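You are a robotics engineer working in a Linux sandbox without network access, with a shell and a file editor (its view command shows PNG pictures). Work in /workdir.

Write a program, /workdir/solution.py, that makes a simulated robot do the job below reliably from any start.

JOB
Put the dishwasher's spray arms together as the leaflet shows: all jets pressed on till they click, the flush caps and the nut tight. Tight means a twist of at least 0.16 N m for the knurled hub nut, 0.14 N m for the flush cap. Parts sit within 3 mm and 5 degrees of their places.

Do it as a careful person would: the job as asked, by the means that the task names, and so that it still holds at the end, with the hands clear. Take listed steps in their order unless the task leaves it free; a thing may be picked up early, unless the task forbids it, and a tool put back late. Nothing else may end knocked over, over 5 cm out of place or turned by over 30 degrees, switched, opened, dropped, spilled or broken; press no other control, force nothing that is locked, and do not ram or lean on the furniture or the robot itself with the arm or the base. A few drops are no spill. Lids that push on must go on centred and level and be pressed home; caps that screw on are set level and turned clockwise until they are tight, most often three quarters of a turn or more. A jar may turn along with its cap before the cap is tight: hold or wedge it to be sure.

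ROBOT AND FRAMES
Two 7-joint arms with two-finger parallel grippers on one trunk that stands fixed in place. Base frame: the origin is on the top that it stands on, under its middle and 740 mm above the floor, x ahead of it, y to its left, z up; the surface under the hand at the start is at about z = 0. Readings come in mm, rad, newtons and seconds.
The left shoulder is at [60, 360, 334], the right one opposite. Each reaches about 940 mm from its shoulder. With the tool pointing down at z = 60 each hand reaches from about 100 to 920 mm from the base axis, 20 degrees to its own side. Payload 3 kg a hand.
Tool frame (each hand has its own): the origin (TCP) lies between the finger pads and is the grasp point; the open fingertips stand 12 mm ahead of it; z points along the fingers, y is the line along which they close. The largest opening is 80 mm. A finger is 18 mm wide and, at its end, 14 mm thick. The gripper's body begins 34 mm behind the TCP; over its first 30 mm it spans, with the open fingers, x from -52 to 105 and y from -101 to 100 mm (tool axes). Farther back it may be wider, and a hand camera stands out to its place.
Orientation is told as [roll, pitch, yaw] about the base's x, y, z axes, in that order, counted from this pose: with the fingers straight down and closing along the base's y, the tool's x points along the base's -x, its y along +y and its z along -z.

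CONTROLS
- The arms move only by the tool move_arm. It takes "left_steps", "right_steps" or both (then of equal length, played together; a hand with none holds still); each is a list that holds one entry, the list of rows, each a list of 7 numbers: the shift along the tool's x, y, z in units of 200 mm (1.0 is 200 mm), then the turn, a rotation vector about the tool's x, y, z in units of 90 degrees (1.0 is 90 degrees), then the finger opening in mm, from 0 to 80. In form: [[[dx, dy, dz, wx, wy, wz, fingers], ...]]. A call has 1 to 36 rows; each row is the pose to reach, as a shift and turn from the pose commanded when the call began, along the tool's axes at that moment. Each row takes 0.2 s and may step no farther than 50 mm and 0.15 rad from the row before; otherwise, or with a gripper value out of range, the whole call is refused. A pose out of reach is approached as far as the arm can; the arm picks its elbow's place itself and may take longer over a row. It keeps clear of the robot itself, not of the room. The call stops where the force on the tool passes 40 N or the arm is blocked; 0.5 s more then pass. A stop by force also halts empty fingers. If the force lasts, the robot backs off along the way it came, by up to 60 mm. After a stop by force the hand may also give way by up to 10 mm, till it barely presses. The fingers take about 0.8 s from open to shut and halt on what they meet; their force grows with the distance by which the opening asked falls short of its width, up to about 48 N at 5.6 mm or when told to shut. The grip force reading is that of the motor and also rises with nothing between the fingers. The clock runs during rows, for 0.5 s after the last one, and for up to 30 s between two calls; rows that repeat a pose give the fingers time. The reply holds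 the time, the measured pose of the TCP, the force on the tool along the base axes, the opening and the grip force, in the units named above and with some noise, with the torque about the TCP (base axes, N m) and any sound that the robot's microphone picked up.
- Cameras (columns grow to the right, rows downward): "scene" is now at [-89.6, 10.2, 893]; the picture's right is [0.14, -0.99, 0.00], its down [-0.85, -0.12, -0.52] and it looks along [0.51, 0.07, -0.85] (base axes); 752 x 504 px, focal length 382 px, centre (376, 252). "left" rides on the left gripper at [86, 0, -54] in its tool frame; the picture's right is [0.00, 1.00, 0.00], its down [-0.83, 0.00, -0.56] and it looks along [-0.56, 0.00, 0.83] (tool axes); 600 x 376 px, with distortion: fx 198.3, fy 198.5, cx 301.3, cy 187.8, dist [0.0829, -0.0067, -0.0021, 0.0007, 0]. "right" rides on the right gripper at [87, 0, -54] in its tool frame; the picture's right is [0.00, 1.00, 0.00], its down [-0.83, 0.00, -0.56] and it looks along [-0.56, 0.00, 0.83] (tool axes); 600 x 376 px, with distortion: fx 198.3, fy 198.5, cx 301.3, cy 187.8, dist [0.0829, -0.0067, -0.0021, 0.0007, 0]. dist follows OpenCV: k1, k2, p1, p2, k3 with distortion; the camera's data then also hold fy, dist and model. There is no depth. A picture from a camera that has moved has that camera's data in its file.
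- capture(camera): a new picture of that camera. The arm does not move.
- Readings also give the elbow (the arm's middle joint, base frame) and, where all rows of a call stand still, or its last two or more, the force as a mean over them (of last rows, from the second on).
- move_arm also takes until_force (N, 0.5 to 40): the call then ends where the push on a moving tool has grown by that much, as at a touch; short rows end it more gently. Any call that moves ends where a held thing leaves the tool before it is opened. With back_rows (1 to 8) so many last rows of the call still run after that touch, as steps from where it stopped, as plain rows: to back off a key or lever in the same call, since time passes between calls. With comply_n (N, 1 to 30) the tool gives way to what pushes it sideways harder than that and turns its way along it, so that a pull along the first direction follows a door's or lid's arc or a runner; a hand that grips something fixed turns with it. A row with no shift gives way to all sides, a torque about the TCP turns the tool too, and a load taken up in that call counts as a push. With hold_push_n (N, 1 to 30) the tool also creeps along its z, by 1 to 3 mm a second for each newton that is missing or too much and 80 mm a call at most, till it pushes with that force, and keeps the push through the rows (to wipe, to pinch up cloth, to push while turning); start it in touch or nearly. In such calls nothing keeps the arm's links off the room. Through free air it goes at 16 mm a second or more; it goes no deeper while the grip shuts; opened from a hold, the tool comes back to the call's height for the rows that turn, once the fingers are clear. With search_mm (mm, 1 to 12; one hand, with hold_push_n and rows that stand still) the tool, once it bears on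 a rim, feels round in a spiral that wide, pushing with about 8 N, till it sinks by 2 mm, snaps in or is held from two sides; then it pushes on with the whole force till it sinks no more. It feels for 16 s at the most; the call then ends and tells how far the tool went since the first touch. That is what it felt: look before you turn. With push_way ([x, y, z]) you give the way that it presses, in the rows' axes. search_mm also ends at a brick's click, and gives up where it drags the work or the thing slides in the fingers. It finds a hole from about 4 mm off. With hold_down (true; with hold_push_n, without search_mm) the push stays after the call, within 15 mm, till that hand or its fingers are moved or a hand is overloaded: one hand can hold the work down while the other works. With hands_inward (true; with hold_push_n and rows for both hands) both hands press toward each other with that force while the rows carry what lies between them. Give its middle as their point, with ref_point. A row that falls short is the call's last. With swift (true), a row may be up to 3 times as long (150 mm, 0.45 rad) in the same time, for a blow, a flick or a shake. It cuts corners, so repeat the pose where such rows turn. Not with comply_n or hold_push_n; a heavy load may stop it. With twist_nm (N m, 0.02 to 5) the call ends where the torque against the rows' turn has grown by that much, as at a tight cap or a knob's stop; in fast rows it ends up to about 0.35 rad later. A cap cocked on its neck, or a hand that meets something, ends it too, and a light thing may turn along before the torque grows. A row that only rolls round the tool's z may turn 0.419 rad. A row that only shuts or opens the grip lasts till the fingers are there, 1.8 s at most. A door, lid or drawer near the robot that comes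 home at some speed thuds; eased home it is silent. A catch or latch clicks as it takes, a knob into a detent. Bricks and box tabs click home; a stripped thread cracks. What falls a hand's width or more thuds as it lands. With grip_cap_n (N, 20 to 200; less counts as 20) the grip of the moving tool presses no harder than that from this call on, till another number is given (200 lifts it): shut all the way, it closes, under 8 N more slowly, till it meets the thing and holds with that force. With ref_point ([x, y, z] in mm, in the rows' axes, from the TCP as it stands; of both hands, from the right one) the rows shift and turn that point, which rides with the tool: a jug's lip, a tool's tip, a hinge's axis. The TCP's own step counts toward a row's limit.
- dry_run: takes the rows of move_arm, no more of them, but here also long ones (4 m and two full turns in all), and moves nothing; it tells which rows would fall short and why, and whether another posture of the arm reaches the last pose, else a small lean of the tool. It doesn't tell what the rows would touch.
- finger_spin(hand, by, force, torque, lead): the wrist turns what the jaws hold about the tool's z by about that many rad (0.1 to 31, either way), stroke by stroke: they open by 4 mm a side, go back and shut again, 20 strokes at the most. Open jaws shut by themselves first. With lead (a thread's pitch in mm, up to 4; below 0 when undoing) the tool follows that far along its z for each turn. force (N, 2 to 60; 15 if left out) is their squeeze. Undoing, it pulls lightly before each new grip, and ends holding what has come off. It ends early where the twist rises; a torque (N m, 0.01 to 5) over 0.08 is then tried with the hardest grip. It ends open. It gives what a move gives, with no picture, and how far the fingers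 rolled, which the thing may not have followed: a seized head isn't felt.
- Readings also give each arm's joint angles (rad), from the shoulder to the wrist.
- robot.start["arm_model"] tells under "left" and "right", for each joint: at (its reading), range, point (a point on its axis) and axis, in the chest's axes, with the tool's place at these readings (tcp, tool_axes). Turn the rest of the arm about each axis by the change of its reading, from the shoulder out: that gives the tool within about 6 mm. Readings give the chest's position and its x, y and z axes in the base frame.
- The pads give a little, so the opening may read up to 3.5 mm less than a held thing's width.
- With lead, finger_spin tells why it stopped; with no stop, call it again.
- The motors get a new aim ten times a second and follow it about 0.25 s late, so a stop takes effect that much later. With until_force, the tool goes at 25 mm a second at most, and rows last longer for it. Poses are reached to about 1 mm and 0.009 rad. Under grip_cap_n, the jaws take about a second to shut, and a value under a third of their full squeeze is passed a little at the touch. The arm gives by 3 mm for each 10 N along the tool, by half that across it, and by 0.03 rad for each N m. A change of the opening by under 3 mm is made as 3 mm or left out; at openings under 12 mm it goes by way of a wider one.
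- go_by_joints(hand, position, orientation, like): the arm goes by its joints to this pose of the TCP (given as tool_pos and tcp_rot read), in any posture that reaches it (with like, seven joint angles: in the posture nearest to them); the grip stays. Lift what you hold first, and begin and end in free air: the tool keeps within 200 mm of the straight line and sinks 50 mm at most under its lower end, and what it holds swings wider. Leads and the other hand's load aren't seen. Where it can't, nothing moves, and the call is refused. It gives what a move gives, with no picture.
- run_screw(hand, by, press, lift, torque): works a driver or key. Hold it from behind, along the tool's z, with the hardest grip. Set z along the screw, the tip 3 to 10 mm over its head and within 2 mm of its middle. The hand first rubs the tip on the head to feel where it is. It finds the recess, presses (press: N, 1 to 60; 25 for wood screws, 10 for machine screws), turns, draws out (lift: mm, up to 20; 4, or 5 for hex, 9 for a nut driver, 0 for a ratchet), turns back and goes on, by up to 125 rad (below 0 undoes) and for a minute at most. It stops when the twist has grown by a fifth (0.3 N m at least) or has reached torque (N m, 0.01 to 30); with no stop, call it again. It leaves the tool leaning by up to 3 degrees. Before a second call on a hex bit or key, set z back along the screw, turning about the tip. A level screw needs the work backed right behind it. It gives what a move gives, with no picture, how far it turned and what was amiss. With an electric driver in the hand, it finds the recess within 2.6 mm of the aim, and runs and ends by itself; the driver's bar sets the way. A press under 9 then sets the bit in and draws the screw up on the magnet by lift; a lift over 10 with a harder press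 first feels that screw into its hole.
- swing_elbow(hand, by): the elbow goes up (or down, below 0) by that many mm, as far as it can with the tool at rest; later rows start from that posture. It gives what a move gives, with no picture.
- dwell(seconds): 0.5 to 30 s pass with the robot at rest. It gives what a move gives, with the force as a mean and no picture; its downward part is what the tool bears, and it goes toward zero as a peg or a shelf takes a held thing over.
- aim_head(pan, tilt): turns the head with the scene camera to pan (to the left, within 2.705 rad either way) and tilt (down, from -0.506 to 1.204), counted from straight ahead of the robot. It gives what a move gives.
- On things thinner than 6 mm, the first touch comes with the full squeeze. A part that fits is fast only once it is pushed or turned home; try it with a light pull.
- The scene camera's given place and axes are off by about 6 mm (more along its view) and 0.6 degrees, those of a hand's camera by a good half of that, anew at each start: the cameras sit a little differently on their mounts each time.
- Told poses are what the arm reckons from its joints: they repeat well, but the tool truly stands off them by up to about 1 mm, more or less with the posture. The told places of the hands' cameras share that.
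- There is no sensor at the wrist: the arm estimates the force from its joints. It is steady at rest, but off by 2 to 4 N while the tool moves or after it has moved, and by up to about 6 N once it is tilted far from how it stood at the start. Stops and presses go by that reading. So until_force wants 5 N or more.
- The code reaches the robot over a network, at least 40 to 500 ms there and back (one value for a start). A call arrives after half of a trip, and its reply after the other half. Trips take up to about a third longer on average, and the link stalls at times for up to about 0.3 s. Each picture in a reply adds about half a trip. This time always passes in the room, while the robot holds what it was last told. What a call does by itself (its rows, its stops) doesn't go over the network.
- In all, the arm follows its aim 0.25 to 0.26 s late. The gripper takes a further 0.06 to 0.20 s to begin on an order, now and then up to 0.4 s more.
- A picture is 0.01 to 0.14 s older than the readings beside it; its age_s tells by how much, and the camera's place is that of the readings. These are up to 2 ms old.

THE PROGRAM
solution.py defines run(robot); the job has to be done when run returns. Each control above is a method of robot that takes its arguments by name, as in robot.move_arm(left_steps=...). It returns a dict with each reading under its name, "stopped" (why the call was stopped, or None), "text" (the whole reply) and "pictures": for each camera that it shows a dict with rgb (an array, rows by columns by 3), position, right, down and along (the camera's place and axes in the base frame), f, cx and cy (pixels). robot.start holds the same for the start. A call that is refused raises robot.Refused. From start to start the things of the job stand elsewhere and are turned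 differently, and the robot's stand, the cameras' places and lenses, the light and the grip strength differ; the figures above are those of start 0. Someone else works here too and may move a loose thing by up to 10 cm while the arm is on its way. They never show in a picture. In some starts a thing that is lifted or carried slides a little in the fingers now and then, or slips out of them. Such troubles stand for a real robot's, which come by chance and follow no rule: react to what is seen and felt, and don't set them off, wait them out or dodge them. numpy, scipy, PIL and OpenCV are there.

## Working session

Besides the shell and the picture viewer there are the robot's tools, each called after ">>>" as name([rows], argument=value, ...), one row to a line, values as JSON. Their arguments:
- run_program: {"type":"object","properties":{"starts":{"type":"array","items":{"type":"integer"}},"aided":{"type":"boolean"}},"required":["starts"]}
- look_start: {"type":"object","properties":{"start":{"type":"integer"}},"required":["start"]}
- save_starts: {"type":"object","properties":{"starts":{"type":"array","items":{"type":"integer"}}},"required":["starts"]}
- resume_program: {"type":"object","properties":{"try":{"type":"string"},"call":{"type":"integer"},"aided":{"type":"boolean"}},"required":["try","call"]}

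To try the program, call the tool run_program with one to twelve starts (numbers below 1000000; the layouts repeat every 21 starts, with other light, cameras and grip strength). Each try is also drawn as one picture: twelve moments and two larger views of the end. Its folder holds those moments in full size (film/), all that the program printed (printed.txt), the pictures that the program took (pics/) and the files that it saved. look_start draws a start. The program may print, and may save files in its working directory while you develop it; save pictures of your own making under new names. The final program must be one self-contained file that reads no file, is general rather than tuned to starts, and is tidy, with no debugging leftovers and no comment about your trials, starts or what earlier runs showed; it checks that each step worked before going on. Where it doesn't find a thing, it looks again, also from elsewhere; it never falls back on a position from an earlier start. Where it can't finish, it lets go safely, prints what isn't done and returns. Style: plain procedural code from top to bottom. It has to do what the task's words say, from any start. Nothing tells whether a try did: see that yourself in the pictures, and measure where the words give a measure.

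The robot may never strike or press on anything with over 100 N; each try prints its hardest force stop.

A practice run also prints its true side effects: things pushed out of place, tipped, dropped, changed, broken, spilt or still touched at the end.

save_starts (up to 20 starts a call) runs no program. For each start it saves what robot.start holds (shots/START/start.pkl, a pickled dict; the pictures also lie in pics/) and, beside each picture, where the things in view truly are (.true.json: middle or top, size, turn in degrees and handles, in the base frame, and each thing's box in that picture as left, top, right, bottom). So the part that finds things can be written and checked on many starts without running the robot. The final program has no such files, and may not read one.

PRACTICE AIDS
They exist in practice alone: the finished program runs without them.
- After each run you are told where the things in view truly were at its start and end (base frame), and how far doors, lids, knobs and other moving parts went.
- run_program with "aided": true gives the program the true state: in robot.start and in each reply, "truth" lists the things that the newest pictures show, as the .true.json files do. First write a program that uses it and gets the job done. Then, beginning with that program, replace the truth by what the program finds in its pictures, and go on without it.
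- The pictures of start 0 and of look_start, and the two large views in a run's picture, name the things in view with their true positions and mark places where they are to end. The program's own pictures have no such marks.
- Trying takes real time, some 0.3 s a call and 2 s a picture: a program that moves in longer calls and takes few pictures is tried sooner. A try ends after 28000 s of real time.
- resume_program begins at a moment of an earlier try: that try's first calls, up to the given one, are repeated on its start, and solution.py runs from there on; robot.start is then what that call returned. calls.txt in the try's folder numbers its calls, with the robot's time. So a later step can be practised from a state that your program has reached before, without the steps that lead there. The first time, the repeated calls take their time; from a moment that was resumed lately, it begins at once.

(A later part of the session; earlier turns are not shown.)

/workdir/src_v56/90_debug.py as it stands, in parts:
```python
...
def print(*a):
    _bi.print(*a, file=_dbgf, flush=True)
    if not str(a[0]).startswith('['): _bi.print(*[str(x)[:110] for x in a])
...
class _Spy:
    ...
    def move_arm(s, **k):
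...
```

>>> resume_program(try="056_start176", call=594)

```text
start 176: the program ran to its end; ended at 880 s after 14 calls; force stops 0; side effects: none; picture: runs/059_start176/film.png
truly, at the start (base frame, mm): wash arm middle [441.0, -38.0, 34.0], turned -93.0 degrees; hub seal middle [338.0, -418.0, 14.0], turned -88.0 degrees; rinse arm middle [447.0, -337.0, 15.0], turned -88.0 degrees; bearing washer middle [392.0, -416.0, 14.0], turned -88.0 degrees; knurled hub nut middle [450.0, -414.0, 11.0], turned -88.0 degrees; blue wash jet middle [316.0, 380.0, 13.0], turned -85.0 degrees; blue wash jet middle [525.0, 183.0, 9.0], turned 20.0 degrees; blue wash jet middle [373.0, 385.0, 13.0], turned -85.0 degrees; blue wash jet middle [380.0, 292.0, 13.0], turned 132.0 degrees; blue wash jet middle [430.0, 390.0, 13.0], turned -85.0 degrees; blue wash jet middle [540.0, 226.0, 9.0], turned 9.0 degrees; flush cap middle [510.0, -412.0, 11.0], turned -88.0 degrees; flush cap middle [568.0, -410.0, 11.0], turned -88.0 degrees; red rinse jet middle [488.0, 395.0, 13.0], turned -85.0 degrees; white rinse jet middle [531.0, 303.0, 13.0], turned 160.0 degrees; white rinse jet middle [545.0, 399.0, 13.0], turned -85.0 degrees
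truly, at the end (base frame, mm): wash arm middle [438.0, -37.0, 34.0], turned -94.0 degrees; hub seal middle [438.0, -37.0, 30.0], turned -88.0 degrees; rinse arm middle [447.0, -337.0, 15.0], turned -88.0 degrees; bearing washer middle [392.0, -416.0, 14.0], turned -88.0 degrees; knurled hub nut middle [450.0, -414.0, 11.0], turned -88.0 degrees; blue wash jet middle [430.0, -149.0, 29.0], turned -83.0 degrees; blue wash jet middle [449.0, 116.0, 29.0], turned 20.0 degrees; blue wash jet middle [433.0, -107.0, 29.0], turned -86.0 degrees; blue wash jet middle [427.0, -191.0, 29.0], turned 133.0 degrees; blue wash jet middle [443.0, 33.0, 29.0], turned -85.0 degrees; blue wash jet middle [446.0, 74.0, 29.0], turned 11.0 degrees; flush cap middle [423.0, -245.0, 27.0], turned -89.0 degrees; flush cap middle [453.0, 170.0, 27.0], turned -88.0 degrees; red rinse jet middle [487.0, 398.0, 13.0], turned -85.0 degrees; white rinse jet middle [530.0, 306.0, 13.0], turned 160.0 degrees; white rinse jet middle [545.0, 402.0, 13.0], turned -85.0 degrees
start [437.8, -36.8, 44.6] [0.2, -1.5, 1.4] [-0.08, 0.11, 0.19] 21.8 stopped in row 7 (right hand): the force on the tool changed by as much as was asked; the commanded pose now lies on the row's line, as far along as the tool got None
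0 [437.6, -36.9, 46.8] [0.7, -1.6, 0.8] [0.07, 0.13, -0.07] 22.1 None None
1 [437.8, -36.8, 48.9] [1.5, -0.7, -0.6] [-0.06, 0.14, -0.17] 22.1 None None
2 [437.7, -36.8, 50.5] [0.9, -0.9, -1.6] [-0.03, 0.08, -0.04] 22.1 None None
3 [437.8, -36.9, 52.6] [0.0, -0.9, -2.1] [-0.07, -0.11, -0.11] 22.1 None None
4 [437.6, -36.7, 54.6] [-1.5, -0.3, -1.0] [-0.08, -0.28, 0.04] 22.1 None None
5 [437.8, -36.9, 56.6] [-1.5, -0.4, -0.7] [0.0, -0.19, -0.11] 22.1 None None
6 [438.0, -36.8, 59.0] [-0.9, -0.5, 0.4] [-0.07, -0.2, -0.04] 22.1 None None
7 [438.2, -37.0, 60.7] [-0.5, -1.1, -0.2] [-0.18, -0.16, -0.1] 22.1 None None
8 [438.2, -36.8, 62.9] [-0.7, -1.1, -1.3] [-0.04, -0.13, -0.08] 22.1 None None
9 [437.9, -36.8, 64.7] [-0.1, -0.8, -1.4] [-0.03, -0.02, 0.01] 22.1 None None
```

```bash
cd /workdir && cp final_v56.py solution.py && cmp final_v56.py solution.py && echo restored; ls runs/059_start176/pics
```

```text
restored
650_right.json
650_right.png
653_right.json
653_right.png
657_right.json
657_right.png
663_right.json
663_right.png
```

```bash
cd /workdir && cat > solution.py <<'E'
def show(tag, r):
    print(tag, r["t"], r["right_tool_pos"], r["right_wrist_force"], r["right_torque"], r["right_gripper_width"], r["stopped"], r.get("heard"))

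def rows(zs):
    return [[[0, 0, -z / 200, 0, 0, 0, 22] for z in zs]]

def down(robot, r):
    h = r["right_tool_pos"][2] - 50.4
    r = robot.move_arm(right_steps=rows([-h * k / 14 for k in range(1, 15)]), until_force=7)
    r = robot.move_arm(right_steps=rows([-10 * k / 7 for k in range(1, 8)]), until_force=7)
    show("down", r)
    return r

def run(robot):
    show("start", robot.start)
    for name, zs in [("fast", [15, 40.2, 65.4]), ("fast", [15, 40.2, 65.4]), ("gentle", [4, 15, 40.2, 65.4]), ("gentle", [4, 15, 40.2, 65.4]),
                     ("fast", [15, 40.2, 65.4]), ("gentle", [4, 15, 40.2, 65.4]), ("fast", [15, 40.2, 65.4])]:
        r = robot.move_arm(right_steps=rows(zs))
        show(name, r)
        if r["stopped"]:
            r = robot.move_arm(right_steps=rows([15, 40.2, 65.4]))
            show("again", r)
        r = down(robot, r)
E
```

```text
(no output)
```

>>> resume_program(try="056_start176", call=594)

```text
start 176: the program ran to its end; ended at 921 s after 23 calls; force stops 3, the hardest at 40 N; side effects: sa seal is still touched; picture: runs/060_start176/film.png
truly, at the start (base frame, mm): wash arm middle [441.0, -38.0, 34.0], turned -93.0 degrees; hub seal middle [338.0, -418.0, 14.0], turned -88.0 degrees; rinse arm middle [447.0, -337.0, 15.0], turned -88.0 degrees; bearing washer middle [392.0, -416.0, 14.0], turned -88.0 degrees; knurled hub nut middle [450.0, -414.0, 11.0], turned -88.0 degrees; blue wash jet middle [316.0, 380.0, 13.0], turned -85.0 degrees; blue wash jet middle [525.0, 183.0, 9.0], turned 20.0 degrees; blue wash jet middle [373.0, 385.0, 13.0], turned -85.0 degrees; blue wash jet middle [380.0, 292.0, 13.0], turned 132.0 degrees; blue wash jet middle [430.0, 390.0, 13.0], turned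 -85.0 degrees; blue wash jet middle [540.0, 226.0, 9.0], turned 9.0 degrees; flush cap middle [510.0, -412.0, 11.0], turned -88.0 degrees; flush cap middle [568.0, -410.0, 11.0], turned -88.0 degrees; red rinse jet middle [488.0, 395.0, 13.0], turned -85.0 degrees; white rinse jet middle [531.0, 303.0, 13.0], turned 160.0 degrees; white rinse jet middle [545.0, 399.0, 13.0], turned -85.0 degrees
truly, at the end (base frame, mm): wash arm middle [438.0, -37.0, 34.0], turned -94.0 degrees; hub seal middle [438.0, -37.0, 30.0], turned -88.0 degrees; rinse arm middle [447.0, -337.0, 15.0], turned -88.0 degrees; bearing washer middle [392.0, -416.0, 14.0], turned -88.0 degrees; knurled hub nut middle [450.0, -414.0, 11.0], turned -88.0 degrees; blue wash jet middle [430.0, -149.0, 29.0], turned -83.0 degrees; blue wash jet middle [449.0, 116.0, 29.0], turned 20.0 degrees; blue wash jet middle [433.0, -107.0, 29.0], turned -86.0 degrees; blue wash jet middle [427.0, -191.0, 29.0], turned 133.0 degrees; blue wash jet middle [443.0, 33.0, 29.0], turned -85.0 degrees; blue wash jet middle [446.0, 74.0, 29.0], turned 11.0 degrees; flush cap middle [423.0, -245.0, 27.0], turned -88.0 degrees; flush cap middle [453.0, 170.0, 27.0], turned -88.0 degrees; red rinse jet middle [487.0, 398.0, 13.0], turned -85.0 degrees; white rinse jet middle [530.0, 306.0, 13.0], turned 160.0 degrees; white rinse jet middle [545.0, 402.0, 13.0], turned -85.0 degrees
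-0.2, -1.0] [-0.01, -0.04, -0.01] 22.1 None None
down 877.1 [437.6, -36.3, 44.6] [1.0, 0.7, 2.5] [-0.15, 0.01, -0.02] 21.8 stopped in row 7 (right hand): the force on the tool changed by as much as was asked; the commanded pose now lies on the row's line, as far along as the tool got None
fast 878.5 [437.3, -37.5, 109.7] [0.6, -0.4, -0.5] [-0.15, 0.09, 0.02] 22.1 None None
down 884.1 [437.4, -36.3, 44.8] [-5.3, -1.9, 10.5] [0.2, 0.14, 0.18] 22.1 stopped in row 7 (right hand): the force on the tool changed by as much as was asked; the commanded pose now lies on the row's line, as far along as the tool got None
gentle 885.6 [437.4, -37.3, 109.9] [0.9, 0.4, -1.4] [-0.19, 0.24, -0.03] 22.1 None None
down 891.3 [437.6, -36.1, 44.8] [-0.5, -1.2, 0.0] [0.04, -0.07, 0.11] 22.1 stopped in row 7 (right hand): the force on the tool changed by as much as was asked; the commanded pose now lies on the row's line, as far along as the tool got None
gentle 892.9 [437.3, -37.1, 109.8] [1.0, 1.0, -0.6] [-0.2, 0.19, -0.12] 22.1 None None
down 898.7 [437.4, -36.6, 44.4] [1.0, -0.3, 0.8] [-0.11, -0.03, -0.02] 22.1 stopped in row 7 (right hand): the force on the tool changed by as much as was asked; the commanded pose now lies on the row's line, as far along as the tool got None
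fast 899.6 [437.4, -36.6, 44.6] [1.1, 0.1, 0.0] [-0.02, 0.19, 0.04] 22.1 stopped in row 1 (right hand): the force on the tool passed its limit at 40 N (the readings are from after the stop); the commanded pose is now the measured one None
again 901.0 [436.6, -37.1, 110.0] [0.2, 0.6, 0.1] [-0.18, -0.01, 0.03] 22.1 None None
down 906.6 [436.7, -36.6, 45.2] [-1.0, -2.4, -0.3] [0.04, 0.08, 0.07] 22.1 stopped in row 7 (right hand): the force on the tool changed by as much as was asked; the commanded pose now lies on the row's line, as far along as the tool got None
gentle 908.2 [436.5, -37.5, 109.4] [-0.5, -0.5, 0.4] [-0.05, -0.08, 0.03] 22.1 None None
down 913.7 [437.3, -36.5, 44.9] [0.4, 0.1, 2.3] [-0.26, 0.09, 0.21] 22.1 stopped in row 6 (right hand): the force on the tool passed its limit at 40 N (the readings are from after the stop); the commanded pose is now the measured one None
fast 915.0 [436.7, -37.2, 109.5] [0.3, -0.8, -0.4] [-0.2, 0.11, -0.09] 22.1 None None
down 920.7 [437.5, -36.2, 44.7] [0.0, 0.4, 1.9] [-0.23, -0.19, -0.08] 22.1 stopped in row 7 (right hand): the force on the tool changed by as much as was asked; the commanded pose now lies on the row's line, as far along as the tool got None
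```

```bash
cd /workdir && cp final_v56.py solution.py && cmp final_v56.py solution.py && echo restored
```

```text
restored
```

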